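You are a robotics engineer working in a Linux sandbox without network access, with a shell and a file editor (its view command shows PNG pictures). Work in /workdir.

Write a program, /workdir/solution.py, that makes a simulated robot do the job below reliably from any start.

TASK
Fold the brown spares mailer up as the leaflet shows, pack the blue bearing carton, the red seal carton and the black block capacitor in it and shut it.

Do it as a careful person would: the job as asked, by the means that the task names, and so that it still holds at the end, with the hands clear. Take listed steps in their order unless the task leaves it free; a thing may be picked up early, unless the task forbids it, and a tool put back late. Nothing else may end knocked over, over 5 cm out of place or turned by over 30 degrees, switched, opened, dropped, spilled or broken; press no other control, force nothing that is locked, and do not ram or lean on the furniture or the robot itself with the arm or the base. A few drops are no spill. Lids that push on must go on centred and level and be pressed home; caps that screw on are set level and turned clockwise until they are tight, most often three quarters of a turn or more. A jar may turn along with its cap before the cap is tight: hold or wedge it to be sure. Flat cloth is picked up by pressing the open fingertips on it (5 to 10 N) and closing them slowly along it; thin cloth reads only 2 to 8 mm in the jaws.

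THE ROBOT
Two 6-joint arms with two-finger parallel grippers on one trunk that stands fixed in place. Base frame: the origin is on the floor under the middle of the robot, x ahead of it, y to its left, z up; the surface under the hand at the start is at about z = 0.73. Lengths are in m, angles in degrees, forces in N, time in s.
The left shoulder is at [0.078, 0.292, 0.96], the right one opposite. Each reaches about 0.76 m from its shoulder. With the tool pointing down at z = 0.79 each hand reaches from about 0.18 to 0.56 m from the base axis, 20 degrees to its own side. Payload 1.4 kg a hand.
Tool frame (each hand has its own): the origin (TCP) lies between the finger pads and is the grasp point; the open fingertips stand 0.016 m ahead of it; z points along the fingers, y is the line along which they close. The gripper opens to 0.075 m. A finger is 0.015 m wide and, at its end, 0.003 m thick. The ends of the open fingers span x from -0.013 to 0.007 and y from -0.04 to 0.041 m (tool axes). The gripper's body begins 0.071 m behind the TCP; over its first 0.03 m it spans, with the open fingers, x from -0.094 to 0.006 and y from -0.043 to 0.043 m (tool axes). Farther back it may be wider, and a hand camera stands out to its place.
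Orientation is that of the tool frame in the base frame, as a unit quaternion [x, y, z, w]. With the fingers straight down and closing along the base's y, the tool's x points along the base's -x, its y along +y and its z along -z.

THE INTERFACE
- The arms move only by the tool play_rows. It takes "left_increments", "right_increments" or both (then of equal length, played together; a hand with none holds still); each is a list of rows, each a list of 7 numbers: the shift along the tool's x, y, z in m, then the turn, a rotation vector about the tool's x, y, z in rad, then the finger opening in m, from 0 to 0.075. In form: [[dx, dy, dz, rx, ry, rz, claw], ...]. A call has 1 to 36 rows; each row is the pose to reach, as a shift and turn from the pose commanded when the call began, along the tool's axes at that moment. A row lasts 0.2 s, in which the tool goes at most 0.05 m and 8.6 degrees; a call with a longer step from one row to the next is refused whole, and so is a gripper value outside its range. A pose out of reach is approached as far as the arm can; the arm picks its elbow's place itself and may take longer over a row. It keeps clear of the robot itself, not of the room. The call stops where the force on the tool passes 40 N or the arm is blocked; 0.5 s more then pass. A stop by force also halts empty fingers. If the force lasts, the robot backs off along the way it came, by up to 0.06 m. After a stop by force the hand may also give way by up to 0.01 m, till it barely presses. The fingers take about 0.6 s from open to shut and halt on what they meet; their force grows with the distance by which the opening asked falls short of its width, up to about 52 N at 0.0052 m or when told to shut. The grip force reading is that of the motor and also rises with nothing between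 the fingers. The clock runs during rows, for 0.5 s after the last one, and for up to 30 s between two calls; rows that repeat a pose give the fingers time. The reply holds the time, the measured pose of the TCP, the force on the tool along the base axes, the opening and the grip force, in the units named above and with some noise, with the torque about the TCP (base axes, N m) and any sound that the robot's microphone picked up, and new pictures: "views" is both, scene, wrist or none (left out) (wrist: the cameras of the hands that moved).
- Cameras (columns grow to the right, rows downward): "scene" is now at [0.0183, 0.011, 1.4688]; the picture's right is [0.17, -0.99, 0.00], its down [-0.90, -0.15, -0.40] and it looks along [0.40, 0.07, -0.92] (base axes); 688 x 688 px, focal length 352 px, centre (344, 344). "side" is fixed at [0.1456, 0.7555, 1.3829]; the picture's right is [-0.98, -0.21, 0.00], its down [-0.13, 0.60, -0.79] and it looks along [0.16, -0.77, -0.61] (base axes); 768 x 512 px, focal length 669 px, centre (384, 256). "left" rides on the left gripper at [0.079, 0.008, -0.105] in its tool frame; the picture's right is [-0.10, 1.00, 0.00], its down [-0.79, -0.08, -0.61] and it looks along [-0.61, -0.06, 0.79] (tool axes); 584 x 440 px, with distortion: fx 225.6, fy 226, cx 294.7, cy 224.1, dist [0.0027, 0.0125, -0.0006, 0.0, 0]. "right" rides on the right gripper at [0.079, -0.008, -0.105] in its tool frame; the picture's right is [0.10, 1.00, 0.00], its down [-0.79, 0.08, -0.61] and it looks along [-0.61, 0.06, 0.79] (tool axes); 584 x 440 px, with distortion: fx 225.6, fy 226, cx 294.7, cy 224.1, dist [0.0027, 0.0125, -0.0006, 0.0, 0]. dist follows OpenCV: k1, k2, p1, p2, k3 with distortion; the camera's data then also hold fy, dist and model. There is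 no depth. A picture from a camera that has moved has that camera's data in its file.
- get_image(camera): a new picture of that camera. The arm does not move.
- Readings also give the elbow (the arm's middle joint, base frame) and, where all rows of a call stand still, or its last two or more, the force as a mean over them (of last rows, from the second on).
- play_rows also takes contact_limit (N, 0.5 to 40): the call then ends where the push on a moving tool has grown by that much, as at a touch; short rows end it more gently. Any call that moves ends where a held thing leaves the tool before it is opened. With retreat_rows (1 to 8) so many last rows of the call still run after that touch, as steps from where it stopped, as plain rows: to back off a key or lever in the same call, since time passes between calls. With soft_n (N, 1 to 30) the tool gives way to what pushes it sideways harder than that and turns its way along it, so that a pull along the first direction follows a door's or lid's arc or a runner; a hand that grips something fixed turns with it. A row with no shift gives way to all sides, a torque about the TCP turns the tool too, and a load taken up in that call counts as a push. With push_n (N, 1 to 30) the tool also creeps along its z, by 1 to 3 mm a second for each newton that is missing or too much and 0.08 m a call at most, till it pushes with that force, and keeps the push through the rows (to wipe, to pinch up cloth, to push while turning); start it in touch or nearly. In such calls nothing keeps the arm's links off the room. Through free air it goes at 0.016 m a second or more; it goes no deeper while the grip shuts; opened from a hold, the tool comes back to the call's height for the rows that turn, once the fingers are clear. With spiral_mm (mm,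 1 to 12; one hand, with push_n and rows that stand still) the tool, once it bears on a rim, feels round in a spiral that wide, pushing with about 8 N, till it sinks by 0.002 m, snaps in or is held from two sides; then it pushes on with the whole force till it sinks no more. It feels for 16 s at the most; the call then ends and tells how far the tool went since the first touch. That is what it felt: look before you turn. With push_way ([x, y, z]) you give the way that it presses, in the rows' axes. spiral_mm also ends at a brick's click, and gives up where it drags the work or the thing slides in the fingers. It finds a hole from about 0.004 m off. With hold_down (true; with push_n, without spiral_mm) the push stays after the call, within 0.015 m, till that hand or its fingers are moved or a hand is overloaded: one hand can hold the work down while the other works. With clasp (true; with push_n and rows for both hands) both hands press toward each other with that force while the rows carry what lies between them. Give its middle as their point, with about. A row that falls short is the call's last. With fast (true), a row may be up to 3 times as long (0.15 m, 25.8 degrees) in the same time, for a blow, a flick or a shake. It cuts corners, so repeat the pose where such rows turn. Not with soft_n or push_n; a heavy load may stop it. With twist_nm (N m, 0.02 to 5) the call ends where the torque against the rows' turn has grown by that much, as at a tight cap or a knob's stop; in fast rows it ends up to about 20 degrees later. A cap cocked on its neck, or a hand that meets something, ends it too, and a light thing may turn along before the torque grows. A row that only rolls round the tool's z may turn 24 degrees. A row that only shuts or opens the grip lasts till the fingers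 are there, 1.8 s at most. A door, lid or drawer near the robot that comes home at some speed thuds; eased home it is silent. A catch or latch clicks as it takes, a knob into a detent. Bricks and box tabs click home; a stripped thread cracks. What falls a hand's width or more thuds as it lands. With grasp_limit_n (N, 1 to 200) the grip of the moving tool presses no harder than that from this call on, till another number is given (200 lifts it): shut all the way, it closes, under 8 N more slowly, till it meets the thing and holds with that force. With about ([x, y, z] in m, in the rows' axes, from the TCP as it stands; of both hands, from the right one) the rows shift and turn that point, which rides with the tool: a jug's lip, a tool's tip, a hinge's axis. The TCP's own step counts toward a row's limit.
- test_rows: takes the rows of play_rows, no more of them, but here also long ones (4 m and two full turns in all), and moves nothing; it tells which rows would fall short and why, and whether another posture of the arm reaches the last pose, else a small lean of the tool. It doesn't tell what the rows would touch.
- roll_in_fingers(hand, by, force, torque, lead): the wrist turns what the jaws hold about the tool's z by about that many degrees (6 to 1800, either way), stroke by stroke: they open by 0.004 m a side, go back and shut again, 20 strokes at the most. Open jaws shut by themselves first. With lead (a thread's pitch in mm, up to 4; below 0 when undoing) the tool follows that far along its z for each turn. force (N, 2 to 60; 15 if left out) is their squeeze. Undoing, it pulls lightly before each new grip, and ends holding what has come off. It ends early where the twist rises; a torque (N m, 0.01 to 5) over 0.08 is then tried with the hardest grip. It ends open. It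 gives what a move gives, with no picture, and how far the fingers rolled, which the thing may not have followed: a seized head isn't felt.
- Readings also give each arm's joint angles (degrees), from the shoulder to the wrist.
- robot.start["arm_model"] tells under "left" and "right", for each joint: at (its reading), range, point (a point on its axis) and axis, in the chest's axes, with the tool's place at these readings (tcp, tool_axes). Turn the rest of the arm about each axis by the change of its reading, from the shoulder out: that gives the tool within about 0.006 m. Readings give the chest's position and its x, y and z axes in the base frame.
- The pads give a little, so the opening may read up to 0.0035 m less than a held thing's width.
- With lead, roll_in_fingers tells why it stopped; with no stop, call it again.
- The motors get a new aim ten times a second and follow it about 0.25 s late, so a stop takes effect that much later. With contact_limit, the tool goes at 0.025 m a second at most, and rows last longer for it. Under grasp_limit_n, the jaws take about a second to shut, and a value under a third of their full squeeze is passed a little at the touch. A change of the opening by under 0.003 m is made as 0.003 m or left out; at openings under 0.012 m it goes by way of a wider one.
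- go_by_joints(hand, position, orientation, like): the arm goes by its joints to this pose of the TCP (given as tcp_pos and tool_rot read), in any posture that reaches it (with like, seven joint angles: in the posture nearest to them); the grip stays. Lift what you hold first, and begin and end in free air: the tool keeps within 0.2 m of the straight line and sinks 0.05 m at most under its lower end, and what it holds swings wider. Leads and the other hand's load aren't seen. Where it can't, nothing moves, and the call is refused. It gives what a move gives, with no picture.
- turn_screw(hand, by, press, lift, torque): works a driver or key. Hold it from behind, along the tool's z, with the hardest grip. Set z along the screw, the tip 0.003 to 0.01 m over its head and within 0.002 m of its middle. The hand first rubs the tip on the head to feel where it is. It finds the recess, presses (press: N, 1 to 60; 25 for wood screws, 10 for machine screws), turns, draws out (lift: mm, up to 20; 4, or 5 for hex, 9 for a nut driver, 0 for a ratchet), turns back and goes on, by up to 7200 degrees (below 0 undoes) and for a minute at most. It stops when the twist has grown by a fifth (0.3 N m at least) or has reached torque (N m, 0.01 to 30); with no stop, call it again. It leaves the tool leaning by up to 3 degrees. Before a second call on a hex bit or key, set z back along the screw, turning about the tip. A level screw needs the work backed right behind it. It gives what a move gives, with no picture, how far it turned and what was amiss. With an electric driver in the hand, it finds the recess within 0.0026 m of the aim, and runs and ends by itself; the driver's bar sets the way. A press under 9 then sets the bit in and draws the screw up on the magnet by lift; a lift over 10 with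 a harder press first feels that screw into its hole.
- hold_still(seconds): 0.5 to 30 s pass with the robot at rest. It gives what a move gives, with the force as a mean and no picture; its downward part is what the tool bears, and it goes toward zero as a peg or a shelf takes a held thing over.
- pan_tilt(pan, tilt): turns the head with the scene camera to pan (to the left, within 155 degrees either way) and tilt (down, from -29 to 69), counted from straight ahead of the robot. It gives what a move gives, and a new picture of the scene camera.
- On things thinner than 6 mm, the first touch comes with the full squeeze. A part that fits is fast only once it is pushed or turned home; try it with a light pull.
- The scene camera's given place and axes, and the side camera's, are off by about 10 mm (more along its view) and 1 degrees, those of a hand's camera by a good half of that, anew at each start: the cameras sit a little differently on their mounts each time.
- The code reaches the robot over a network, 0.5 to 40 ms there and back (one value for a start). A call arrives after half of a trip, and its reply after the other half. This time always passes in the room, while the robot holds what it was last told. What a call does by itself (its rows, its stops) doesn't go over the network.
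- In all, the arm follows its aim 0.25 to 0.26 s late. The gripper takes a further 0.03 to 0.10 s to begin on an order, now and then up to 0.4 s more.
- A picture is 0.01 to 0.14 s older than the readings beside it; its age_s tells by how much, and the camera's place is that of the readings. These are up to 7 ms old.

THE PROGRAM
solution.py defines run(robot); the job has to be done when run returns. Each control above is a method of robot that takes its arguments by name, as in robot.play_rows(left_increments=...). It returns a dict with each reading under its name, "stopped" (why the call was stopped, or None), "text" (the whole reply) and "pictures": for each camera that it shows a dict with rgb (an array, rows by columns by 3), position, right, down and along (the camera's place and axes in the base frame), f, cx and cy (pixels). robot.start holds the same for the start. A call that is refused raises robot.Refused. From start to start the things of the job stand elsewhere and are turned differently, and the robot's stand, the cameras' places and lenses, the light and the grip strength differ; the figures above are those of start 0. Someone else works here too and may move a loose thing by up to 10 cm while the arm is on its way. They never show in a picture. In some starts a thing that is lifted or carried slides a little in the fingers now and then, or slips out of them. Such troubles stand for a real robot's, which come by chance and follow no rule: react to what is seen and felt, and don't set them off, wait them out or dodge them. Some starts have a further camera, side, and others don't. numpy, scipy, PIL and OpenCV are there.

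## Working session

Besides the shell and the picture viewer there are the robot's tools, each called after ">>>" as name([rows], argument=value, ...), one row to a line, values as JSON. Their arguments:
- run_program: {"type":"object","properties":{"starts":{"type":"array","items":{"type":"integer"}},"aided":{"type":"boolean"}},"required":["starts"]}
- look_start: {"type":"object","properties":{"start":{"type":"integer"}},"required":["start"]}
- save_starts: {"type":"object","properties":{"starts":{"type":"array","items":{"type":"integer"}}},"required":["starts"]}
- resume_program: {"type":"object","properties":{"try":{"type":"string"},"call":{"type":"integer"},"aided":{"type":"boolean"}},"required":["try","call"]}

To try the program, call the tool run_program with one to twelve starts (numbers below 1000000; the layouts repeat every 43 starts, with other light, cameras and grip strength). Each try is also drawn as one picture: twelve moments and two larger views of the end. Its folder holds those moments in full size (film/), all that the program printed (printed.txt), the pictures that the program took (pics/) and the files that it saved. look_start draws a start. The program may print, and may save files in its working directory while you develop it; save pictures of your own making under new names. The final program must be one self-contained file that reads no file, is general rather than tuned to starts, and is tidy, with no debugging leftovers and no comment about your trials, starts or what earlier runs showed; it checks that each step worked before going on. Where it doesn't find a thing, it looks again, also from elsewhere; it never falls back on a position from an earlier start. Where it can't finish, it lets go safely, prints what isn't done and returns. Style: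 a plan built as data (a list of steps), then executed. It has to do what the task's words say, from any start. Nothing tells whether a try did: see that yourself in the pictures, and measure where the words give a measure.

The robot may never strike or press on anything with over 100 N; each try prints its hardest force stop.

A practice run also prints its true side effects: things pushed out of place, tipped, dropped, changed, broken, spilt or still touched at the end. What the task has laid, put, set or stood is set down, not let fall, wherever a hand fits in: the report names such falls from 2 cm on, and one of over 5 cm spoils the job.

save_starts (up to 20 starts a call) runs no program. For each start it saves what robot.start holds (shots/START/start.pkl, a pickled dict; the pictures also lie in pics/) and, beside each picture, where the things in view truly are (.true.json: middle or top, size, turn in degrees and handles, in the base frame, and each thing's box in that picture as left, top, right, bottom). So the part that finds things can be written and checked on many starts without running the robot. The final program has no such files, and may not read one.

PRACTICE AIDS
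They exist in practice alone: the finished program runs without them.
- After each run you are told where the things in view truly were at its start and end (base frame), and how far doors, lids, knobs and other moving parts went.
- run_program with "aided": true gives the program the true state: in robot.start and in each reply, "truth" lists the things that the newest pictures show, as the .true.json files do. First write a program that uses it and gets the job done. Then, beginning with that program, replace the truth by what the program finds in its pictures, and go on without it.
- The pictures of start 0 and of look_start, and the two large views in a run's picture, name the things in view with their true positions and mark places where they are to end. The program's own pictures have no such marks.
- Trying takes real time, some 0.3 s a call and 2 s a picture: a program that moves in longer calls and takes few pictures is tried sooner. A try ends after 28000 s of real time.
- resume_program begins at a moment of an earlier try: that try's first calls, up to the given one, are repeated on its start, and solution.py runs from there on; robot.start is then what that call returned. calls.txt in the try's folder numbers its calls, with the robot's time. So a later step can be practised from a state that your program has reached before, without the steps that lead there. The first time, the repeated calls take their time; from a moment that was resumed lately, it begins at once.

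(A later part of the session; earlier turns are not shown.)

```bash
cd /workdir; cat src/f_job.py src/h_plan.py; cat dev/hook.py
```

```text
# ---------------------------------------------------------------- the job

WORK, SWING = on_bench(385, 0, -90), on_bench(310, 0, -90)
MIDDLE = np.array([0, 55.0, 0])
DOWN = axes(-UP, np.array([-1.0, 0, 0]))
OPEN, SLACK, HARD, GENTLE = 75, 24, 200, 9
PACK_TILT, GRIP_TILTS = 30, (30, 15, 0, 38, 45, -15, -30, 52, -40)
OPEN_BOX = {"front": 90, "back": 90, **{(name, side): 90 for name in ("front ear", "back ear", "outer", "top", "inner") for side in SIDES}}
LOOKOUTS = ((270, 330, 970), (250, 130, 985), (420, 250, 985))
TOUCHES = [(side * x, y) for side in SIDES for x, y in ((193, 0), (125, 0), (55, 0), (60, -83), (60, 83), (55, 170), (45, 240))]
CALIBRATION_POSES = (((150, -40, 150), 0, (0, 0, 0)), ((170, 0, 130), 0, (0, 0, 90)), ((100, -50, 100), 0, (30, 0, 90)),
                     ((130, 40, 110), 0, (52, 25, 0)), ((200, 0, 80), 0, (52, 0, 0)), ((130, 14, 100), 38, (0, 0, 0)),
                     ((70, 50, 130), 0, (70, 0, 90)), ((110, -70, 100), 0, (32, 0, 60)))


def ready(side):
    return placed((270, -270 * side, 930), DOWN)


def aside(side):
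    return placed((270, -330 * side, 970), DOWN)


def raised(T, height):
    return shift(z=height) @ T


def walls(frame, angles):
    return [(PANELS[name].solid, frame @ T, 22) for name, T in unfold(angles).items()
            if apply(T, PANELS[name].solid.corners)[:, 2].max() > 10]


def apart(A, B):
    """The distance and the angle between two poses."""
    return norm((A - B)[:3, 3]), norm(turn_of(inv(A) @ B))


class Bench:
    """What is where on the bench, and how to get the blank and the parts into place."""

    def __init__(self, robot):
        self.arms = Arms(robot)
        self.frame, self.angles = WORK, dict.fromkeys(PANELS, 0.0)
        self.places, self.holds = {}, {}
        self.attempt = 0
        self.plan = whole_bench(5)
        self.top = self.clear = np.zeros(self.plan.shape, bool)

    def at(self, side, point, R, force=None, offset=TIP):
        """A tool pose given in the mailer's frame, pushing with a force."""
        T = self.frame @ placed(point, R, offset)
        return T if force is None else loaded(side, T, self.frame[:3, :3] @ force, offset)

    def go(self, side, *waypoints, **options):
        return self.arms.move({side: waypoints}, **options)

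    def settle(self, side, T, opening):
        """Goes to a pose in free air and makes up for what the joints' friction leaves."""
        self.go(side, (T, opening), dwell=1)
        for _ in range(2):
            miss = (T - self.arms.tool(side))[:3, 3]
            if 1.5 < norm(miss) < 12:
                self.go(side, shift(*miss) @ self.arms.aim(side), dwell=1)

    def both(self, path, **options):
        return self.arms.move({side: path(side) for side in SIDES}, **options)

    def close(self, side, limit=HARD):
        """Shuts the fingers till they rest, and returns their opening."""
        for _ in range(5):
            self.go(side, 0, grasp_limit_n=limit, may_stop=True)
            if self.arms.squeeze(side) > 0.5 * min(limit, 30) or self.arms.opening(side) < 1:
                break
        return self.arms.opening(side)

    def press(self, side, force):
        """Bears down with a force, going by what is felt."""
        for _ in range(3):
            missing = force - self.arms.force(side)[2]
            if abs(missing) > 2.5:
                self.go(side, loaded(side, self.arms.aim(side), -missing * UP), dwell=1)

    def land(self, side, T, force):
        """Lowers the open hand till it feels the card near T, and bears down there.  Returns the height over T."""
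        self.settle(side, raised(T, 4.5), OPEN)
        for _ in range(7):
            self.go(side, raised(self.arms.aim(side), -1.5), speed=20)
            if self.arms.force(side)[2] > 4:
                break
        height = (self.arms.tool(side) - T)[2, 3]
        self.go(side, loaded(side, raised(T, height), -force * UP), speed=40, dwell=1)
        return height

    def views(self, cameras=(SCENE, *SIDES)):
        return [self.arms.view(camera) for camera in cameras]

    def free(self, side, T, opening, things=()):
        """Whether an arm can take a pose without touching the robot's beam or the things."""
        if spare(side, T) < 5:
            return False
        points = np.vstack([apply(P, solid.points) for solid, P in arm_solids(side, T, opening)])
        return BEAM.gap(np.eye(4), points) > 15 and all(solid.gap(P, points) > gap for solid, P, gap in things)

    def withdraw(self, side):
        """A hand lets go and backs away."""
        T = self.arms.tool(side)
        self.holds.pop(side, None)
        self.go(side, (T, self.arms.opening(side)), may_stop=True)
        if self.arms.squeeze(side) > 3 or self.arms.opening(side) < 15:
            self.go(side, min(self.arms.opening(side) + 38, OPEN), grasp_limit_n=HARD, may_stop=True)
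        if T[2, 3] < BENCH + 170:
            self.go(side, raised(T @ shift(z=-80), 30), speed=100, may_stop=True)
        self.go(side, ready(side), may_stop=True)

    def recover(self):
        for side in SIDES:
            if side not in self.holds:
                self.withdraw(side)

    def let_go(self):
        for side in SIDES:
            self.withdraw(side)

    # ---- looking round

    def find_blank(self):
        self.both(lambda side: [(aside(side), OPEN)], grasp_limit_n=HARD)
        for pan, tilt in ((0, 58), (-20, 55), (20, 55), (0, 45)):
            self.arms.call("pan_tilt", pan=pan, tilt=tilt)
            self.arms.hues.clear()
            frame = find_blank(self.arms.view(SCENE))
            if frame is not None:
                self.frame = frame
                return
        raise Failed("the blank is not to be seen")

    def calibrate(self):
        """Looks at the blank from many postures, to learn where hands and cameras really are."""
        calibration = self.arms.calibration
        views = self.views()
        for (x, y, z), tilt, lean in CALIBRATION_POSES:
            self.both(lambda side: [WORK @ placed((side * x, y, z), rx(tilt) @ leaning(side, *lean))], dwell=2)
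            views += self.views(SIDES)
        self.both(lambda side: [aside(side)], dwell=2)
        views += self.views([SCENE])
        before, after = find_blank(views[0]), find_blank(views[-1])
        expect(before is not None and after is not None, "the blank is not to be seen")
        expect(max(apart(before, after)) < 3, "the blank was moved")
        calibration.frames.append(after)
        earlier = list(calibration.sightings)
        for search in (40, 0):
            calibration.sightings = list(earlier)
            for view in views:
                view.pose = calibration.camera(view.camera, view.given, view.reading)
                seen_from, fit = sight_blank(view, calibration.frames[-1], search * (view.camera != SCENE))
                if fit.share > 0.45 and fit.support > 25:
                    calibration.add(view, seen_from, fit.covariance)
            misses = calibration.solve()[len(earlier):]
        self.frame = calibration.frames[-1]
        for camera in CAMERAS:
            self.arms.hues[camera] = measure_hues([view for view in views if view.camera == camera], self.frame)
        expect((misses < 2.5).sum() >= 14, "the pictures of the blank do not agree")

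    def find_parts(self, parts):
        """Finds parts anywhere on the bench, from other postures if need be.  Returns the last views."""
        for x, y, z in LOOKOUTS:
            self.both(lambda side: [placed((x, -y * side, z), DOWN)], dwell=2)
            views = self.views()
            found = {part: part.search(views) for part in parts}
            self.places.update({part: place for part, (score, place) in found.items() if score > 0.45})
            parts = [part for part in parts if found[part][0] <= 0.45]
            if not parts:
                return views
        raise Failed(f"the {parts[0].name} is not to be seen")

    def survey(self):
        """Finds the parts and maps the bench top."""
        plan, views = self.plan, self.find_parts(PARTS)
        bare = np.any([(view.benchness(colours) > 0.75) & shown for view in views
                       for colours, shown in [view.plan(plan.grid)]], axis=0)
        bare = cv2.medianBlur(bare.astype(np.uint8), 3)
        _, labels, stats, _ = cv2.connectedComponentsWithStats(cv2.morphologyEx(bare, cv2.MORPH_OPEN, np.ones((3, 3))))
        points = plan.grid[(labels > 0) & (stats[labels, cv2.CC_STAT_AREA] * plan.step ** 2 > 2e4)][:, :2]
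        expect(len(points), "the bench is not to be seen")
        ours = plan.mask(footprint(self.frame) + [part.footprint(T) for part, T in self.places.items()], 15)
        self.top = plan.mask([points[ConvexHull(points).vertices]])
        self.clear = self.top & (ours | (bare > 0))

    def span(self):
        """From where to where the bench is clear straight ahead of the robot."""
        ahead, xs = np.abs(self.plan.y[0]) < 140, self.plan.x[:, 0]
        edge = xs[(self.top[:, ahead].mean(1) > 0.5).argmax()]
        return edge, xs[((self.clear[:, ahead].mean(1) < 0.65) & (xs > edge + 300) | (xs == xs[-1])).argmax()]

    # ---- the parts

    def obstacles(self, but=None):
        """The bodies that stand on the bench, each with its pose and the gap to keep from it."""
        return [(part.solid, T, 7) for part, T in self.places.items() if part is not but] + walls(self.frame, self.angles)

    def grips(self, part, place, any_way=False):
        """The ways in which the part's hand can take it, as a pose in the part's frame and a width, the easiest
        first.  To be packed, it must be taken squarely across its first size with the hand at the packing tilt."""
        side, things = part.side, self.obstacles(part) + ([] if any_way else walls(WORK, OPEN_BOX))
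        for askew, tilt in product((0, 12, -12), GRIP_TILTS) if any_way else [(0, PACK_TILT)]:
            grips = [(placed((0, 0, 2.5 + 6.5 * abs(sind(tilt))), rz(yaw + askew) @ rx(tilt) @ leaning(side)), part.size[yaw // 90 % 2])
                     for yaw in range(0, 360, 90 if any_way else part.period)]
            for grip, width in sorted(grips, key=lambda pair: apart(ready(side), place @ pair[0])[1]):
                above = raised(place @ grip, 70)
                way = [place @ grip, above] + [between(above, ready(side), share) for share in (0.3, 0.6)]
                if all(self.free(side, T, width + SLACK, things) for T in way):
                    yield grip, width

    def handy(self, part, place):
        return next(self.grips(part, place), None) is not None

    def take(self, part, any_way=False):
        """Picks a part up, looking for it from just above.  Returns the grip."""
        side = part.side
        for _ in range(4):
            place = self.places[part]
            grip, width = next(self.grips(part, place, any_way), (None, 0))
            expect(width, f"the {part.name} lies where the hand cannot take it")
            self.go(side, (raised(place @ grip, 70), width + SLACK), dwell=2)
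            view = self.arms.view(side)
            score, seen = part.find_near(view, part.find_near(view, place, 130, 4)[1], 8, 1)
            if score < 0.35:
                self.go(side, ready(side))
                self.find_parts([part])
                continue
            turned = wrap(yaw_of(seen) - yaw_of(place), part.period)
            self.places[part] = on_bench(*seen[:2, 3], yaw_of(place) + turned)
            if apart(place, seen)[0] < 15 and abs(turned) < 12:
                break
        else:
            raise Failed(f"the {part.name} is not where it was seen")
        T = self.places[part] @ grip
        self.settle(side, raised(T, 32), width + SLACK)
        down = self.go(side, raised(self.arms.aim(side), -32), speed=25, contact_limit=6, may_stop=True)
        if not (down or self.arms.tool(side)[2, 3] < T[2, 3] + 4) or not -4 < self.close(side, GENTLE) - width < 4 + 3 * any_way:
            self.go(side, width + SLACK)
            self.go(side, raised(T, 70))
            raise Failed(f"the hand missed the {part.name}")
        return grip

    def carry(self, part, *waypoints, **options):
        opening = self.arms.opening(part.side)
        done = self.go(part.side, *waypoints, may_stop=True, laden=True, **options)
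        expect(done and self.arms.opening(part.side) > opening - 7, f"the {part.name} slipped out")

    def room(self, part):
        """Where on the bench a part is out of the way of all that happens to the blank."""
        plan, frames = self.plan, self.drag_path() + [on_bench(x, 0, -90) for x in (310, 350, 385)]
        swept = [shape for frame in frames for shape in footprint(frame)] + [np.array(oblong(345, 445, -320, 320))]
        return ~plan.mask(swept, 50) & (-part.side * plan.y > 205) & (np.hypot(plan.x - 60, plan.y + 300 * part.side) < 560)

    def ways_aside(self, part, grip):
        """Places where a part is in nobody's way and handy for packing, the best first, each with the way there."""
        side, plan, start = part.side, self.plan, self.places[part]
        others = plan.mask([other.footprint(T) for other, T in self.places.items() if other is not part])
        crowding = np.maximum(60 - plan.distance(~self.clear), 0) * 2 + np.maximum(80 - plan.distance(others), 0) * 2
        cost = (np.hypot(plan.x - start[0, 3], plan.y - start[1, 3]) * 0.1 + crowding + 2 * plan.distance(self.room(part))
                + np.maximum(np.abs(np.hypot(plan.x - 60, plan.y + 300 * side) - 410) - 110, 0))
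        for i, turned in product(np.argsort(cost, axis=None)[:900:6], (0, 45, -45, 90, -90)):
            x, y = plan.x.flat[i], plan.y.flat[i]
            place = on_bench(x, y, atan2d(y + 300 * side, x - 60) - atan2d(*-grip[1::-1, 0]) + turned)
            way = [raised(between(start, place, share) @ grip, 35) for share in np.linspace(0, 1, 5)]
            if (self.free(side, place @ grip, OPEN, self.obstacles(part)) and self.handy(part, place)
                    and all(self.free(side, T, OPEN) for T in way[:0:-1])):
                yield place, way

    def move_aside(self, part):
        """Puts a part where it is in nobody's way and handy for packing, unless it lies so already."""
        side = part.side
        if self.plan.read(self.plan.distance(self.room(part)), self.places[part][:3, 3]) < 12 and self.handy(part, self.places[part]):
            return
        grip = self.take(part, any_way=True)
        place, way = next(self.ways_aside(part, grip), (self.places[part], []))
        self.carry(part, *way, raised(place @ grip, 10), speed=120)
        self.places[part] = place
        self.go(side, place @ grip, speed=25, contact_limit=4, may_stop=True)
        self.go(side, self.arms.opening(side) + SLACK)
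        self.go(side, raised(place @ grip, 70), ready(side))
        expect(way, f"there is no room for the {part.name}")

    # ---- squaring the blank

    def goal(self):
        return on_bench(np.clip(self.span()[0] + 75, 365, 410), 0, -90)

    def drag_path(self):
        """Poses of the blank on its way to where it is folded, short of what stands behind it."""
        start, goal = (T @ shift(*MIDDLE) for T in (self.frame, self.goal()))
        distance, angle = apart(start, goal)
        path = [between(start, goal, share) @ shift(*-MIDDLE) for share in np.linspace(0, 1, 2 + int(max(distance / 25, angle / 9)))]
        limit = max(self.span()[1] - 15, *(np.vstack(footprint(T))[:, 0].max() for T in (path[0], path[-1])))
        return [shift(x=min(0, limit - np.vstack(footprint(T))[:, 0].max())) @ T for T in path]

    def drag_ways(self, side, path):
        """For each place where a hand may press on the blank, its poses for as far as it can follow the path."""
        things = self.obstacles()
        for point in TOUCHES:
            way = (placed(p, WORK[:3, :3] @ rx(np.interp(p[0], (350, 620), (0, 35))) @ leaning(side, 20))
                   for p in (apply(T, (*point, CARD)) for T in path))
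            yield list(takewhile(lambda T: self.free(side, T, 0, things), way))

    def best_drag(self, path):
        """The ways of both hands that get the blank farthest along its path."""
        def abreast(poses):
            return poses[0][1, 3] - poses[1][1, 3] > 130

        pairs = (list(takewhile(abreast, zip(*ways))) for ways in product(*(self.drag_ways(side, path) for side in SIDES)))
        best = max(pairs, key=lambda pair: len(pair) and len(pair) - abs(apart(*pair[0])[0] - 270) / 150)
        expect(len(best) > 1, "the hands cannot drag the blank")
        return dict(zip(SIDES, zip(*best)))

    def drag(self, ways):
        """Both hands press on the blank and take it along, correcting their lag and their push at each waypoint."""
        def onward(side, a, b):
            A, B = ways[side][a], ways[side][b]
            catch_up = shift(*np.clip(0.7 * (A - self.arms.tool(side))[:2, 3], -12, 12))
            return [loaded(side, catch_up @ B @ inv(A) @ self.arms.aim(side), 0.8 * (self.arms.force(side)[2] - 8) * UP)]

        self.both(lambda side: [(raised(ways[side][0], 60), 0), raised(ways[side][0], 10)])
        self.both(lambda side: [ways[side][0]], speed=30)
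        stops = [0, 0, *range(len(ways[LEFT])), -1, -1]
        for a, b in zip(stops, stops[1:]):
            self.both(lambda side: onward(side, a, b), speed=80)
        self.both(lambda side: [self.arms.tool(side), raised(self.arms.tool(side), 60)], speed=80)

    def find_flat(self):
        """Finds the flat blank anew."""
        views = self.views()
        frame = find_blank(views[0])
        expect(frame is not None, "the blank is not to be seen")
        fit = EdgeFit(views, lambda v: (frame @ nudge((v[0], v[1], 0, 0, 0, v[2])), {}), (10, 10, 3), (8, 5, 4, 4))
        self.frame = fit.frame

    def square_blank(self):
        """Drags the blank with the fingertips to the middle of the bench, its lid away from the robot."""
        for _ in range(8):
            self.both(lambda side: [aside(side)], dwell=1)
            self.find_flat()
            distance, angle = apart(self.frame, self.goal())
            if distance < 12 and angle < 4:
                return
            self.drag(self.best_drag(self.drag_path()))
        raise Failed("the blank does not stay where it is dragged")
# ---------------------------------------------------------------- the plan

TRIES = 4
PLAN = [
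    ("find the blank", Job.find_blank),
    ("learn the hands' and cameras' errors", Job.calibrate),
    ("find the parts", Job.survey),
    *((f"move the {part.name} aside", Job.move_aside, part) for part in PARTS),
    ("square the blank", Job.square_blank),
    ("raise the front wall", Job.raise_front),
    ("hold the front wall", Job.take_front, LEFT),
    ("raise the back wall", Job.crease_back),
    ("fold the right back ear", Job.fold_back_ear, RIGHT),
    ("fold the right front ear", Job.fold_front_ear, RIGHT),
    ("change hands", Job.take_front, RIGHT),
    ("fold the left back ear", Job.fold_back_ear, LEFT),
    ("fold the left front ear", Job.fold_front_ear, LEFT),
    ("join the left ears", Job.join_ears, LEFT),
    ("roll the right side wall", Job.roll_side, RIGHT),
    ("roll the left side wall", Job.roll_side, LEFT),
    ("let the box go", Job.let_wall, LEFT),
    *((f"pack the {part.name}", Job.pack, part) for part in (BLUE, BLACK, RED)),
    ("hold the lid", Job.clamp_lid, RIGHT),
    ("fold the tuck flap", Job.fold_tuck, LEFT),
    ("fold the left wing", Job.fold_wing, LEFT),
    ("let the lid go", Job.unclamp_lid, RIGHT),
    ("fold the right wing", Job.fold_wing, RIGHT),
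    ("crease the lid", Job.crease_lid),
    ("shut the lid", Job.shut, LEFT),
]
BACK_TO = {"raise the front wall": "square the blank", "crease the lid": "hold the lid"}


def succeeds(job, name, action, *arguments):
    try:
        action(job, *arguments)
    except (Failed, ValueError) as failure:
        print(f"{name}: {failure}")
        return False
    return True


def execute(job, number=0):
    """Goes through the plan, trying again where a step fails.  Returns the names of the steps not done."""
    names, failures = [step[0] for step in PLAN], Counter()
    while number < len(PLAN):
        name = names[number]
        job.attempt = failures[name]
        if succeeds(job, *PLAN[number]):
            number += 1
            continue
        failures[name] += 1
        if failures[name] == TRIES:
            succeeds(job, "let go", Job.let_go)
            break
        succeeds(job, "back off", Job.recover)
        number = names.index(BACK_TO.get(name, name))
    return names[number:]


def run(robot):
    undone = execute(Job(robot))
    print("Not done: " + "; ".join(undone) if undone else "The mailer is folded, packed and shut.")


# ======================================================== dev hook
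import pickle, sys, time, io, traceback
np.set_printoptions(precision=1, suppress=True, linewidth=200, legacy="1.25")
_G = globals()
def _known():
    K = {id(v): ('g', k) for k, v in _G.items() if isinstance(v, (type, Part)) and getattr(v, '__module__', None) == Part.__module__}
    for i, s in enumerate(_SOLIDS): K[id(s)] = ('s', i)
    return K
_SOLIDS = [BEAM, LIMB, *PALM, *CAMERA_MOUNT, *WRIST, *FINGER[-1], *FINGER[1]]
def dump(obj, fn, robot=None):
    K = _known(); K[id(robot)] = ('r', 0) if robot is not None else None
    class P(pickle.Pickler):
        def persistent_id(s, o): return K.get(id(o))
    with open(fn, 'wb') as f: P(f).dump(obj)
def undump(fn, robot=None):
    class U(pickle.Unpickler):
        def persistent_load(s, p): return _G[p[1]] if p[0] == 'g' else _SOLIDS[p[1]] if p[0] == 's' else robot
    return U(open(fn, 'rb')).load()
_vi = View.__init__
def _vinit(s, pic): _vi(s, pic); s.raw = np.asarray(pic['rgb'], np.uint8)
View.__init__ = _vinit
View.__getstate__ = lambda s: {k: v for k, v in s.__dict__.items() if k != 'rgb'}
def _vset(s, d): s.floor = 0; s.__dict__.update(d); s.rgb = cv2.GaussianBlur(s.raw.astype(np.float32), (0, 0), 0.6)
View.__setstate__ = _vset
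def short(n):
    if isinstance(n, tuple): return ''.join(w[0] for w in n[0].split()) + 'LR'[n[1] > 0]
    return n
def tname(n):
    if isinstance(n, tuple): return HAND[n[1]] + ' ' + {'wing': 'lid wing', 'outer': 'outer wall', 'top': 'wall top', 'inner': 'inner wall'}.get(n[0], n[0])
    return {'front': 'front wall', 'back': 'back wall', 'tuck': 'tuck flap'}.get(n, n)
class Spy:
    def __init__(s, robot): s.r = robot; s.n = 0; s.truth = {}; s.fresh = {}; s.Refused = robot.Refused; s.start = robot.start; s.note(robot.start); s.log = []
    def note(s, r):
        if 'truth' in r and r.get('pictures'):
            for t in r['truth']:
                n = t['name'].replace('brown spares mailer', 'm'); s.truth[n] = t; s.fresh[n] = getattr(s, 'moves', 0)
    def __getattr__(s, name):
        if name in ('moves',): return 0
        f = getattr(s.r, name)
        def call(**kw):
            r = f(**kw); s.n += 1
            if name != 'get_image': s.moves += 1
            s.note(r); s.log.append((s.n, name, kw, {k: v for k, v in r.items() if k not in ('pictures', 'text', 'truth')}))
            for k, v in r.items():
                if 'out of reach' in k: print(f'   [{s.n}] REACH', k[:5], str(v)[:110])
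            if r.get('stopped'): print(f'   [{s.n}] STOP', r['stopped'][:100])
            if r.get('heard'): print(f'   [{s.n}] heard', r['heard'])
            return r
        return call
    def now(s): return {n: t for n, t in s.truth.items() if s.fresh[n] == s.moves}
def true_angles(job): T = job.arms.robot.now(); return {n: T['m ' + tname(n)]['now'] for n in PANELS if 'm ' + tname(n) in T}
def state(job):
    T = job.arms.robot.now(); A = true_angles(job); m = T.get('m')
    out = f'{job.frame[0,3]:.0f},{job.frame[1,3]:.0f},{yaw_of(job.frame):.0f}'
    if m: out += f'/{m["centre"][0]*1e3:.0f},{m["centre"][1]*1e3:.0f},{m["yaw"]:.0f}' + (f',t{m["tilt"]}' if m.get('tilt') else '')
    for n, a in job.angles.items():
        if n in getattr(job, 'creases', ()) or abs(a - A.get(n, a)) > 5: out += f' {short(n)}{a:.0f}' + (f'/{A[n]:.0f}' if n in A else '')
    return out
def peek(job, tag=''):
    job.arms.robot.get_image(camera='scene'); print('    ', tag, state(job))
def _note(job, tag):
    if not NOTES(job.stepno): return
    spy = job.arms.robot; [spy.get_image(camera=c) for c in NOTECAMS]; A = true_angles(job); m = spy.now().get('m', {}); old = getattr(job, '_old', {}); job._old = {**old, **A}
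    hands = ' '.join(f'{HAND[g][0]}{job.arms.opening(g):.1f}' + str(np.round(job.frame[:3, :3].T @ job.arms.force(g)).astype(int).tolist()).replace(' ', '') for g in SIDES if norm(job.arms.force(g)) > 3 or 0.5 < job.arms.opening(g) < 70)
    print(f'   [{spy.n}] {tag}:', *(f'{short(n)}{a:.0f}' for n, a in A.items() if abs(a - old.get(n, 0)) > (1 if n in ('back', 'front') else 3)), f't{m["tilt"]}' if m.get('tilt') else '', hands)
Job.note = _note
NOTES = lambda i: True
_locate = Job.locate
def _spylocate(job, creases=(), *a, **k):
    job.creases = dict(creases); _locate(job, creases, *a, **k); job._old = {**getattr(job, '_old', {}), **true_angles(job)}; job.seen = state(job)
    if CHEAT:
        A = true_angles(job); m = job.arms.robot.now().get('m'); job.angles.update(A)
        if m and hasattr(job, 'gauge'):
            T = job.gauge @ on_bench(m['centre'][0] * 1e3, m['centre'][1] * 1e3, m['yaw']); d = apart(T, job.frame)
            if d[0] > 4 or d[1] > 2.5: print('   frame off', np.round(d, 1), '-> truth'); job.frame = T
Job.locate = _spylocate
_flat = Bench.find_flat
def _spyflat(job):
    _flat(job); m = job.arms.robot.now().get('m')
    if m: job.gauge = job.frame @ inv(on_bench(m['centre'][0] * 1e3, m['centre'][1] * 1e3, m['yaw']))
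    if NOTES(job.stepno): print('   flat', state(job))
Bench.find_flat = _spyflat
CHEAT = False
NOTES = lambda i: i == 7 or i > 14
_views = Bench.views
def _spyviews(job, *a, **k):
    V = _views(job, *a, **k); spy = job.arms.robot
    if KEEP and job.stepno >= KEEP[0]: dump(dict(views=V, frame=job.frame, angles=dict(job.angles), truth=spy.now(), step=job.stepname, creases=getattr(job, 'creases', {}), gauge=getattr(job, 'gauge', None), caller=sys._getframe(1).f_code.co_name), f'look_{spy.n:03d}.pkl')
    return V
Bench.views = _spyviews
RESUME = None; STOP = None; KEEP = (2,); EXTRA = None
class Halt(Exception): pass
def _wrap(i, name, step):
    def action(job, *arguments):
        spy = job.arms.robot; job.stepno, job.stepname = i, name
        rep = job.arms.reply; job.arms.reply = {k: v for k, v in rep.items() if k != 'pictures'}
        if not job.attempt: dump((job, spy.n), f'state_{i:02d}.pkl', spy)
        if i == STOP: raise Halt()
        n0 = spy.n
        try: step(job, *arguments)
        except Exception as e:
            if not isinstance(e, Failed): print(traceback.format_exc()[-400:])
            _spyviews(job); print(f'{i} [{n0}-{spy.n}] FAIL', state(job), end=' :: ')
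            if not RETRY(i): print(e); raise Halt()
            raise
        if VERBOSE(i) and spy.n > n0: print(f'{i} [{n0}] {name[:20]}: {job.__dict__.pop("seen", "")}')
    return action
def run(robot):
    spy = Spy(robot); first = 0
    if RESUME:
        job, spy.n = undump(f'/workdir/runs/{RESUME[0]}/state_{RESUME[1]:02d}.pkl', spy); first = RESUME[1]; job.arms.reply = robot.start
    else: job = Job(spy)
    for k, v in Job(spy).__dict__.items(): job.__dict__.setdefault(k, v)
    PLAN[:] = [(name, _wrap(i, name, step), *a) for i, (name, step, *a) in enumerate(PLAN)]
    try: print('UNDONE', execute(job, first)[:1])
    except Halt: pass
    except Exception: print(traceback.format_exc()[-600:])
    if EXTRA: EXTRA(job)
    _spyviews(job); job.arms.reply = {k: v for k, v in job.arms.reply.items() if k != 'pictures'}
    dump((job, spy.n), 'state_end.pkl', spy); pickle.dump(spy.log, open('log.pkl', 'wb'))
VERBOSE = lambda i: i > 5
RETRY = lambda i: True
NOTECAMS = ('scene',)
```

```bash
cd /workdir; cat src/a_geom.py src/b_model.py; cat tools/off.py; cat tools/ed.py
```

```text
"""Folds the spares mailer, packs the three parts in it and shuts it.

Lengths are in mm, angles in degrees, forces in N.  A side is -1 (left) or +1 (right).
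The mailer's frame has x to its right, y toward its lid and z up from the bench.
"""
import re
from collections import Counter
from itertools import product, takewhile

import cv2
import numpy as np
from scipy.spatial import ConvexHull
from scipy.spatial.transform import Rotation

LEFT, RIGHT = -1, 1
SIDES = (LEFT, RIGHT)
HAND = {LEFT: "left", RIGHT: "right"}
BENCH = 730.0
TIP = (0, 0, 16)
UP = np.array([0, 0, 1.0])
inv = np.linalg.inv
norm = np.linalg.norm


# ---------------------------------------------------------------- geometry

def sind(a):
    return np.sin(np.radians(a))


def cosd(a):
    return np.cos(np.radians(a))


def atan2d(y, x):
    return np.degrees(np.arctan2(y, x))


def wrap(a, period=360):
    return (a + period / 2) % period - period / 2


def unit(v):
    v = np.asarray(v, float)
    return v / (norm(v, axis=-1, keepdims=True) + 1e-12)


def cross(a, b):
    return np.array([a[1] * b[2] - a[2] * b[1], a[2] * b[0] - a[0] * b[2], a[0] * b[1] - a[1] * b[0]])


def turn(vector):
    """Rotation matrix of a rotation vector."""
    x, y, z = np.radians(vector)
    angle = np.sqrt(x * x + y * y + z * z) + 1e-12
    k = np.array([[0, -z, y], [z, 0, -x], [-y, x, 0]]) / angle
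    return np.eye(3) + np.sin(angle) * k + (1 - np.cos(angle)) * k @ k


def turn_of(R):
    return Rotation.from_matrix(R[:3, :3]).as_rotvec(degrees=True)


def rx(a):
    return turn((a, 0, 0))


def ry(a):
    return turn((0, a, 0))


def rz(a):
    return turn((0, 0, a))


def pose(R=np.eye(3), p=(0, 0, 0)):
    T = np.eye(4)
    T[:3, :3], T[:3, 3] = R, p
    return T


def shift(x=0, y=0, z=0):
    return pose(p=(x, y, z))


def about(R, point):
    """The motion that turns by R about a point."""
    point = np.asarray(point, float)
    return pose(R, point - R @ point)


def nudge(v):
    """The small motion of a shift and a rotation vector."""
    return pose(turn(v[3:]), v[:3])


def nudge_of(T):
    return np.r_[T[:3, 3], turn_of(T)]


def between(A, B, part):
    """The pose that lies that part of the way from A to B."""
    return pose(A[:3, :3] @ turn(part * turn_of(inv(A) @ B)), A[:3, 3] + part * (B - A)[:3, 3])


def apply(T, points):
    return np.asarray(points, float) @ T[:3, :3].T + T[:3, 3]


def on_bench(x, y, yaw):
    return pose(rz(yaw), (x, y, BENCH))


def yaw_of(T):
    return atan2d(T[1, 0], T[0, 0])


def axes(z, x):
    """Tool axes with the fingers along z and the camera toward x."""
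    z = unit(z)
    x = unit(x - z * (z @ x))
    return np.column_stack([x, cross(z, x), z])


def placed(point, R, offset=TIP):
    """The tool pose with axes R that has its point `offset` at `point`."""
    return pose(R, np.asarray(point, float) - R @ offset)


def leaning(side, lean=0, toward=0, roll=0):
    """Tool axes in the mailer's frame.  The hand leans outward, or `toward` degrees
    round from there to the front; the camera faces front (roll 0) or outward (roll 90)."""
    way = np.array([side * cosd(toward), -sind(toward), 0])
    return turn(lean * cross(UP, way)) @ rz(side * roll) @ axes(-UP, np.array([0, -1.0, 0]))


class Solid:
    """A convex body."""

    def __init__(self, corners):
        self.corners = np.array(corners, float)
        self.planes = np.unique(ConvexHull(self.corners).equations.round(5), axis=0)
        pairs = self.corners[:, None] * 2 / 3 + self.corners / 3
        self.points = pairs.reshape(-1, 3)[np.unique((pairs / 14).round().reshape(-1, 3), axis=0, return_index=True)[1]]
        self.points = np.vstack([self.corners, self.points])

    def gap(self, T, points):
        """About how near the points come to this body placed at T."""
        return (apply(inv(T), points) @ self.planes[:, :3].T + self.planes[:, 3]).max(1).min()

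    def hit(self, T, origin, rays, grown=0.0):
        """How far each ray goes till it meets this body placed at T (inf if it misses)."""
        normals = self.planes[:, :3] @ T[:3, :3].T
        outside = normals @ (origin - T[:3, 3]) + self.planes[:, 3] - grown
        slope = rays @ normals.T
        t = -outside / np.where(np.abs(slope) < 1e-9, 1e-9, slope)
        enter = np.where(slope < 0, t, 0).max(1)
        leave = np.where(slope >= 0, t, np.inf).min(1)
        return np.where(enter < leave, enter, np.inf)


def block(xs, ys, zs):
    return [(x, y, z) for x in xs for y in ys for z in zs]


def drum(axis, centre, radius, ends):
    ring = [[centre[0] + radius * cosd(a), centre[1] + radius * sind(a)] for a in range(0, 360, 36)]
    return [p[:axis] + [end] + p[axis:] for p in ring for end in ends]


# ---------------------------------------------------------------- the arms

JOINT_LOW = np.array([-148, -88, 2, -88, 2, -118.0])
JOINT_HIGH = np.array([173, 118, 175, 88, 178, 118.0])
JOINT_STIFFNESS = np.array([330, 360, 450, 16, 14, 11.0]) * 1000
UPPER_ARM, FOREARM, ELBOW_BEND, WRIST_LINK = 264.0, 252.3, 13.76, 73.9
HAND_LENGTH, HAND_OFFSET, FULL_SPAN = 166.3, 44.2, 514.0


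def shoulder(side):
    return np.array([60, -300 * side, 960.0])


def joints_for(side, T):
    """Joint angles of a tool pose, and the length that the arm has to spare."""
    x, z = T[:3, 0], T[:3, 2]
    d = T[:3, 3] - HAND_LENGTH * z - HAND_OFFSET * x - shoulder(side)
    bearing = atan2d(d[1], d[0])
    out, across = np.array([cosd(bearing), sind(bearing), 0]), np.array([-sind(bearing), cosd(bearing), 0])
    u = unit([z @ out, z[2]])
    r, h = np.hypot(d[0], d[1]) - 20 - WRIST_LINK * u[0], d[2] - WRIST_LINK * u[1]
    span = np.clip(np.hypot(r, h), 100, FULL_SPAN)
    elbow = np.degrees(np.arccos((span ** 2 - UPPER_ARM ** 2 - FOREARM ** 2) / (2 * UPPER_ARM * FOREARM)))
    q2 = atan2d(r, h) - atan2d(FOREARM * sind(elbow), UPPER_ARM + FOREARM * cosd(elbow))
    q3 = elbow + ELBOW_BEND
    q4 = atan2d(u[0], u[1]) % 360 - q2 - q3
    q5 = 90 - side * np.degrees(np.arcsin(np.clip(z @ across, -1, 1)))
    pivot = unit(cross(across, z))
    q6 = side * atan2d(cross(pivot, x) @ z, pivot @ x)
    return np.array([side * bearing, q2, q3, q4, q5, q6]), FULL_SPAN - np.hypot(r, h)


def arm_at(side, q):
    """Tool pose, joint places and joint axes of an arm with joint angles q."""
    out = np.array([cosd(side * q[0]), sind(side * q[0]), 0])
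    across = cross(UP, out)

    def way(a):
        return sind(a) * out + cosd(a) * UP

    first = shoulder(side) + 20 * out
    elbow = first + UPPER_ARM * way(q[1])
    fourth = elbow + FOREARM * way(q[1] + q[2] - ELBOW_BEND)
    u = way(q[1] + q[2] + q[3])
    wrist, pivot = fourth + WRIST_LINK * u, cross(across, u)
    z = sind(q[4]) * u + side * cosd(q[4]) * across
    x = cosd(q[5]) * pivot + side * sind(q[5]) * cross(z, pivot)
    T = pose(np.column_stack([x, cross(z, x), z]), wrist + HAND_LENGTH * z + HAND_OFFSET * x)
    return (T, np.array([shoulder(side), first, elbow, fourth, wrist, wrist]),
            np.array([side * UP, across, across, across, side * pivot, side * z]))


def spare(side, T):
    """How far a pose lies inside the arm's range (degrees or mm, whichever is less)."""
    q, length = joints_for(side, T)
    return min(np.delete(np.minimum(q - JOINT_LOW, JOINT_HIGH - q), 2).min(), length)


def loaded(side, T, force, offset=TIP):
    """The pose to command so that the soft arm, held at T, pushes with `force`."""
    q = joints_for(side, T)[0]
    _, places, ways = arm_at(side, q)
    torques = np.cross(ways, apply(T, offset) - places) @ force
    return arm_at(side, q + np.degrees(torques / JOINT_STIFFNESS))[0]


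def finger_part(rows, way):
    return Solid([(x, way * y, z) for z, x0, x1, thick in rows for x in (x0, x1) for y in (0, thick)])


FINGER_ROWS = ((16, -7, 6.5, 3), (0, -17, 7, 5), (-10, -27, 7, 7), (-30, -46, 7, 15),
               (-42, -60, 7, 20), (-52, -77, 7, 24), (-58, -96, 7, 25), (-71, -96, 7, 25))
FINGER = {way: [finger_part(FINGER_ROWS[a:b], way) for a, b in ((0, 3), (2, 5), (4, 8))] for way in (-1, 1)}
PALM = [Solid(block((-97, 10), (-50, 50), (-90, -71))), Solid(drum(2, (-44, 0), 31, (-200, -90)))]
CAMERA_MOUNT = [Solid(block((-15, 80), (-10, 10), (-134, -122))), Solid(block((66, 103), (-22, 22), (-140, -102)))]
WRIST = [Solid(drum(0, (0, 0), 32, (-92, -36)) + block((-92, -36), (-32, 32), (-50,))),
         Solid(drum(1, (0, -74), 36, (-38, 38)) + block((-40, 30), (-38, 38), (-44,)))]
LIMB = Solid(drum(2, (0, 0), 45, (-25, 270)))
BEAM = Solid(block((-80, 155), (-430, 430), (795, 880)))


def arm_solids(side, T, opening, camera=True):
    """The bodies of an arm whose tool is at T, each with its pose."""
    _, places, ways = arm_at(side, joints_for(side, T)[0])

    def link(start, end, origin):
        u = unit(places[end] - places[start])
        return pose(np.column_stack([cross(ways[1], u), ways[1], u]), places[origin])

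    return ([(s, T @ shift(y=way * opening / 2)) for way in (-1, 1) for s in FINGER[way]]
            + [(s, T) for s in PALM + (CAMERA_MOUNT if camera else [])]
            + [(s, link(3, 4, 4)) for s in WRIST] + [(LIMB, link(2, 3, 2)), (LIMB, link(1, 2, 1))])


# ---------------------------------------------------------------- the mailer

CARD = 3.0
HALF_WIDTH, HALF_DEPTH, WALL_TOP = 93.3, 51.6, 64.5
LID_HINGE, LID_HALF, LID_END = 114.5, 82.2, 214.0
EAR_HINGE = 90.0
CREASE_MOMENTS = ((0, 14.5, 90, 175), (0, 1.05, 1.2, 2.1))


class Panel:
    """A stiff part of the blank: its outline as it lies flat, and the crease that it hangs on."""

    def __init__(self, outline, parent=None, hinge=(0, 0), axis=(0, 0)):
        self.parent, self.hinge, self.axis = parent, np.array([*hinge, 0.0]), np.array([*axis, 0.0])
        self.outline = np.array(outline, float)
        self.solid = Solid([(x, y, z) for x, y in outline for z in (-CARD / 2, CARD / 2)])
        self.width = np.ptp(self.outline @ self.axis[:2])
        rim = []
        for a, b in zip(self.outline, np.roll(self.outline, -1, axis=0)):
            count, along = int(round(norm(b - a) / 7)), unit(b - a)
            out = np.array([along[1], -along[0]])
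            out *= np.sign(out @ (a - self.outline.mean(0)))
            rim += [(*(a + (b - a) * (i + 0.5) / count), 0, *along, 0, *out, 0) for i in range(count)]
        self.rim = np.array(rim).reshape(-1, 3, 3)


def oblong(x0, x1, y0, y1):
    return [(x0, y0), (x1, y0), (x1, y1), (x0, y1)]


def make_panels():
    ear = ((90, 54), (137, 55), (137, 97), (112, 110), (90, 111))
    wing = ((82.2, 115.4), (103, 122.6), (122, 138.4), (135.7, 159), (135.7, 187), (82.2, 207))
    tuck = ((77.7, 214), (77.7, 249), (71.6, 264), (56.5, 270))
    inner = ((163.1, -48.5), (223, -45.7), (223, 45.7), (163.1, 48.5))
    panels = {"base": Panel(oblong(-HALF_WIDTH, HALF_WIDTH, -HALF_DEPTH, HALF_DEPTH))}
    for wall, end in (("front", -1), ("back", 1)):
        panels[wall] = Panel(oblong(-90, 90, end * HALF_DEPTH, end * LID_HINGE), "base", (0, end * HALF_DEPTH), (end, 0))
    panels["lid"] = Panel(oblong(-LID_HALF, LID_HALF, LID_HINGE, LID_END), "back", (0, LID_HINGE), (1, 0))
    panels["tuck"] = Panel(list(tuck) + [(-x, y) for x, y in tuck[::-1]], "lid", (0, LID_END), (1, 0))
    for side in SIDES:
        for name, outline, parent, hinge in (
                ("front ear", [(x, -y - (y > 100)) for x, y in ear], "front", EAR_HINGE),
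                ("back ear", ear, "back", EAR_HINGE),
                ("wing", wing, "lid", LID_HALF),
                ("outer", oblong(HALF_WIDTH, 156.3, -52.6, 52.6), "base", HALF_WIDTH),
                ("top", oblong(156.3, 163.1, -49, 49), ("outer", side), 156.3),
                ("inner", inner, ("top", side), 163.1)):
            panels[name, side] = Panel([(side * x, y) for x, y in outline], parent, (side * hinge, 0), (0, -side))
    return panels


PANELS = make_panels()


def unfold(angles, names=PANELS):
    """Where the panels are in the mailer's frame, given the angles of the creases."""
    poses = {None: shift(z=CARD / 2)}

    def place(name):
        if name not in poses:
            panel = PANELS[name]
            poses[name] = place(panel.parent) @ about(turn(angles.get(name, 0) * panel.axis), panel.hinge)
        return poses[name]

    return {name: place(name) for name in names}


def panel_pose(name, angles):
    return unfold(angles, [name])[name]


def spot(name, angles, point):
    """Where a point of the flat blank has got to."""
    return apply(panel_pose(name, angles), point)


def effort(name, angles, point):
    """The force at a point of a panel that bends its crease on, at first elastically and then for good."""
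    panel, angle = PANELS[name], angles[name]
    lever = norm(cross(panel.axis, np.array([*point, 0]) - panel.hinge))
    return panel_pose(name, angles)[:3, 2] * panel.width * np.interp(angle, *CREASE_MOMENTS) / lever
import glob,sys,json,time
_src='\n\n'.join(open(f).read() for f in sorted(glob.glob('/workdir/src/*.py')))+open('/workdir/dev/hook.py').read()
exec(compile(_src,'src','exec'))
def overlay(v,fit=None,S=2,crop=None,k=0):
    im=cv2.resize(((v.rgb/255.)**.7*255).astype('uint8'),None,fx=S,fy=S,interpolation=cv2.INTER_CUBIC)
    if fit:
        o=fit.outlines[k]; w=fit.weights[sum(len(x.owner) for x in fit.outlines[:k]):]
        for p,k,c in zip(o.pixels,w,o.on_card): cv2.circle(im,tuple(int(x) for x in np.round(((p+.5)*S-.5)*8)),8,((0,255,255) if c else (0,255,0)) if k>.3 else (255,0,0),-1,shift=3)
    if crop: im=im[int(crop[1]*S):int(crop[3]*S),int(crop[0]*S):int(crop[2]*S)]
    return im
def save(ims,cols,fn='/tmp/a.png'):
    ims=list(ims); h=max(i.shape[0] for i in ims); w=max(i.shape[1] for i in ims); ims=[np.pad(i,((0,h-i.shape[0]),(0,w-i.shape[1]),(0,0))) for i in ims]; ims+=[ims[0]*0]*(-len(ims)%cols)
    cv2.imwrite(fn,np.vstack([np.hstack(ims[k:k+cols]) for k in range(0,len(ims),cols)])[...,::-1])
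def job_of(run,step='end'): return undump(f'/workdir/runs/{run}/state_{step if step=="end" else "%02d"%step}.pkl')[0]
def looks(run): return [(int(f[-7:-4]),undump(f)) for f in sorted(glob.glob(f'/workdir/runs/{run}/look_*.pkl'))]
def gaps(job,side,T,opening,angles,skip=(),lim=6):
    """near panels: signed gap of panel points to the arm's solids"""
    out={}
    for n,P in unfold(angles).items():
        if n in skip: continue
        p=PANELS[n]; xs=np.mgrid[p.outline[:,0].min():p.outline[:,0].max()+1:3,p.outline[:,1].min():p.outline[:,1].max()+1:3].reshape(2,-1).T
        xs=np.c_[xs,np.zeros(len(xs))]; xs=xs[(xs@p.solid.planes[:,:3].T+p.solid.planes[:,3]).max(1)<=0.01]; xs=np.vstack([xs,p.rim[:,0]])
        pts=apply(job.frame@P,xs); g=[s.gap(Q,pts)-1.5 for s,Q in arm_solids(side,T,opening)]
        if min(g)<lim: out[short(n)]=(round(min(g)),int(np.argmin(g)))
    return out
def logof(run): return pickle.load(open(f'/workdir/runs/{run}/log.pkl','rb'))
def dense(n,step=4):
    p=PANELS[n]; xs=np.mgrid[p.outline[:,0].min():p.outline[:,0].max()+1:step,p.outline[:,1].min():p.outline[:,1].max()+1:step].reshape(2,-1).T
    xs=np.c_[xs,np.zeros(len(xs))]; xs=xs[(xs@p.solid.planes[:,:3].T+p.solid.planes[:,3]).max(1)<=0.01]; return np.vstack([xs,p.rim[:,0]])
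DENSE={n:dense(n,8) for n in PANELS}
def cloud(angles,names,frame=WORK): return np.vstack([apply(frame@P,DENSE[n]) for n,P in unfold(angles,names).items()])
def clear(side,T,opening,pts,skip=()): return min(s.gap(Q,pts) for i,(s,Q) in enumerate(arm_solids(side,T,opening)[:12]) if i not in skip)-1.5
def floor_gap(side,T,opening,skip=(0,3)): return min(apply(Q,s.corners)[:,2].min() for i,(s,Q) in enumerate(arm_solids(side,T,opening)[:12]) if i not in skip)-BENCH
def show(run,a,b,step):
    j=job_of(run,step); F=j.frame
    for n,nm,kw,r in logof(run):
        if nm=='play_rows' and a<=n<=b:
            j.arms.reply=r; o=f'{n} '
            for g in SIDES:
                if HAND[g]+'_increments' in kw: o+=f"{HAND[g][0]}{np.round(apply(inv(F),apply(j.arms.tool(g),TIP))).astype(int).tolist()} o{j.arms.opening(g):.1f} g{j.arms.squeeze(g):.0f} F{np.round(F[:3,:3].T@j.arms.force(g)).astype(int).tolist()} "
            print(o.replace(', ',','))
def wshow(run,a,b,step):
    j=job_of(run,step)
    for n,nm,kw,r in logof(run):
        if nm=='play_rows' and a<=n<=b:
            j.arms.reply=r; o=f'{n} '
            for g in SIDES:
                if HAND[g]+'_increments' in kw: o+=f"{HAND[g][0]}{np.round(apply(j.arms.tool(g),TIP)-(0,0,BENCH)).astype(int).tolist()} o{j.arms.opening(g):.1f} g{j.arms.squeeze(g):.0f} F{np.round(j.arms.force(g)).astype(int).tolist()} "
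            print(o.replace(', ',','))
def view_of(run,pic,step='end',opening=62):
    j=job_of(run,step); d=json.load(open(f'/workdir/runs/{run}/pics/{pic}.json')); d['rgb']=cv2.imread(f'/workdir/runs/{run}/pics/{pic}.png')[...,::-1]
    v=View(d); side=LEFT if 'left' in pic else RIGHT; o=[w for w in looks(run)[0][1]['views'] if w.camera==side][0]
    v.camera=side; v.reading=v.given@inv(inv(o.reading)@o.given); c=j.arms.calibration; v.pose=c.camera(side,v.given,v.reading)
    v.blockers=[(BEAM,np.eye(4))]+arm_solids(side,c.true_tool(side,v.reading),opening,False); v.bench,v.card=j.arms.hues[side]; return v
def sub(fn,a,b):
    s=open(fn).read(); assert s.count(a)==1,(fn,a,s.count(a)); open(fn,'w').write(s.replace(a,b))
def block(fn,start,end,new):
    s=open(fn).read(); i=s.index(start); k=s.index(end,i+1) if end else len(s); open(fn,'w').write(s[:i]+new+s[k:])
A,B,C,D,E,F,G,H=['/workdir/src/'+n+'.py' for n in ('a_geom','b_model','c_vision','d_find','e_arms','f_job','g_fold','h_plan')]
K='/workdir/dev/hook.py'
```

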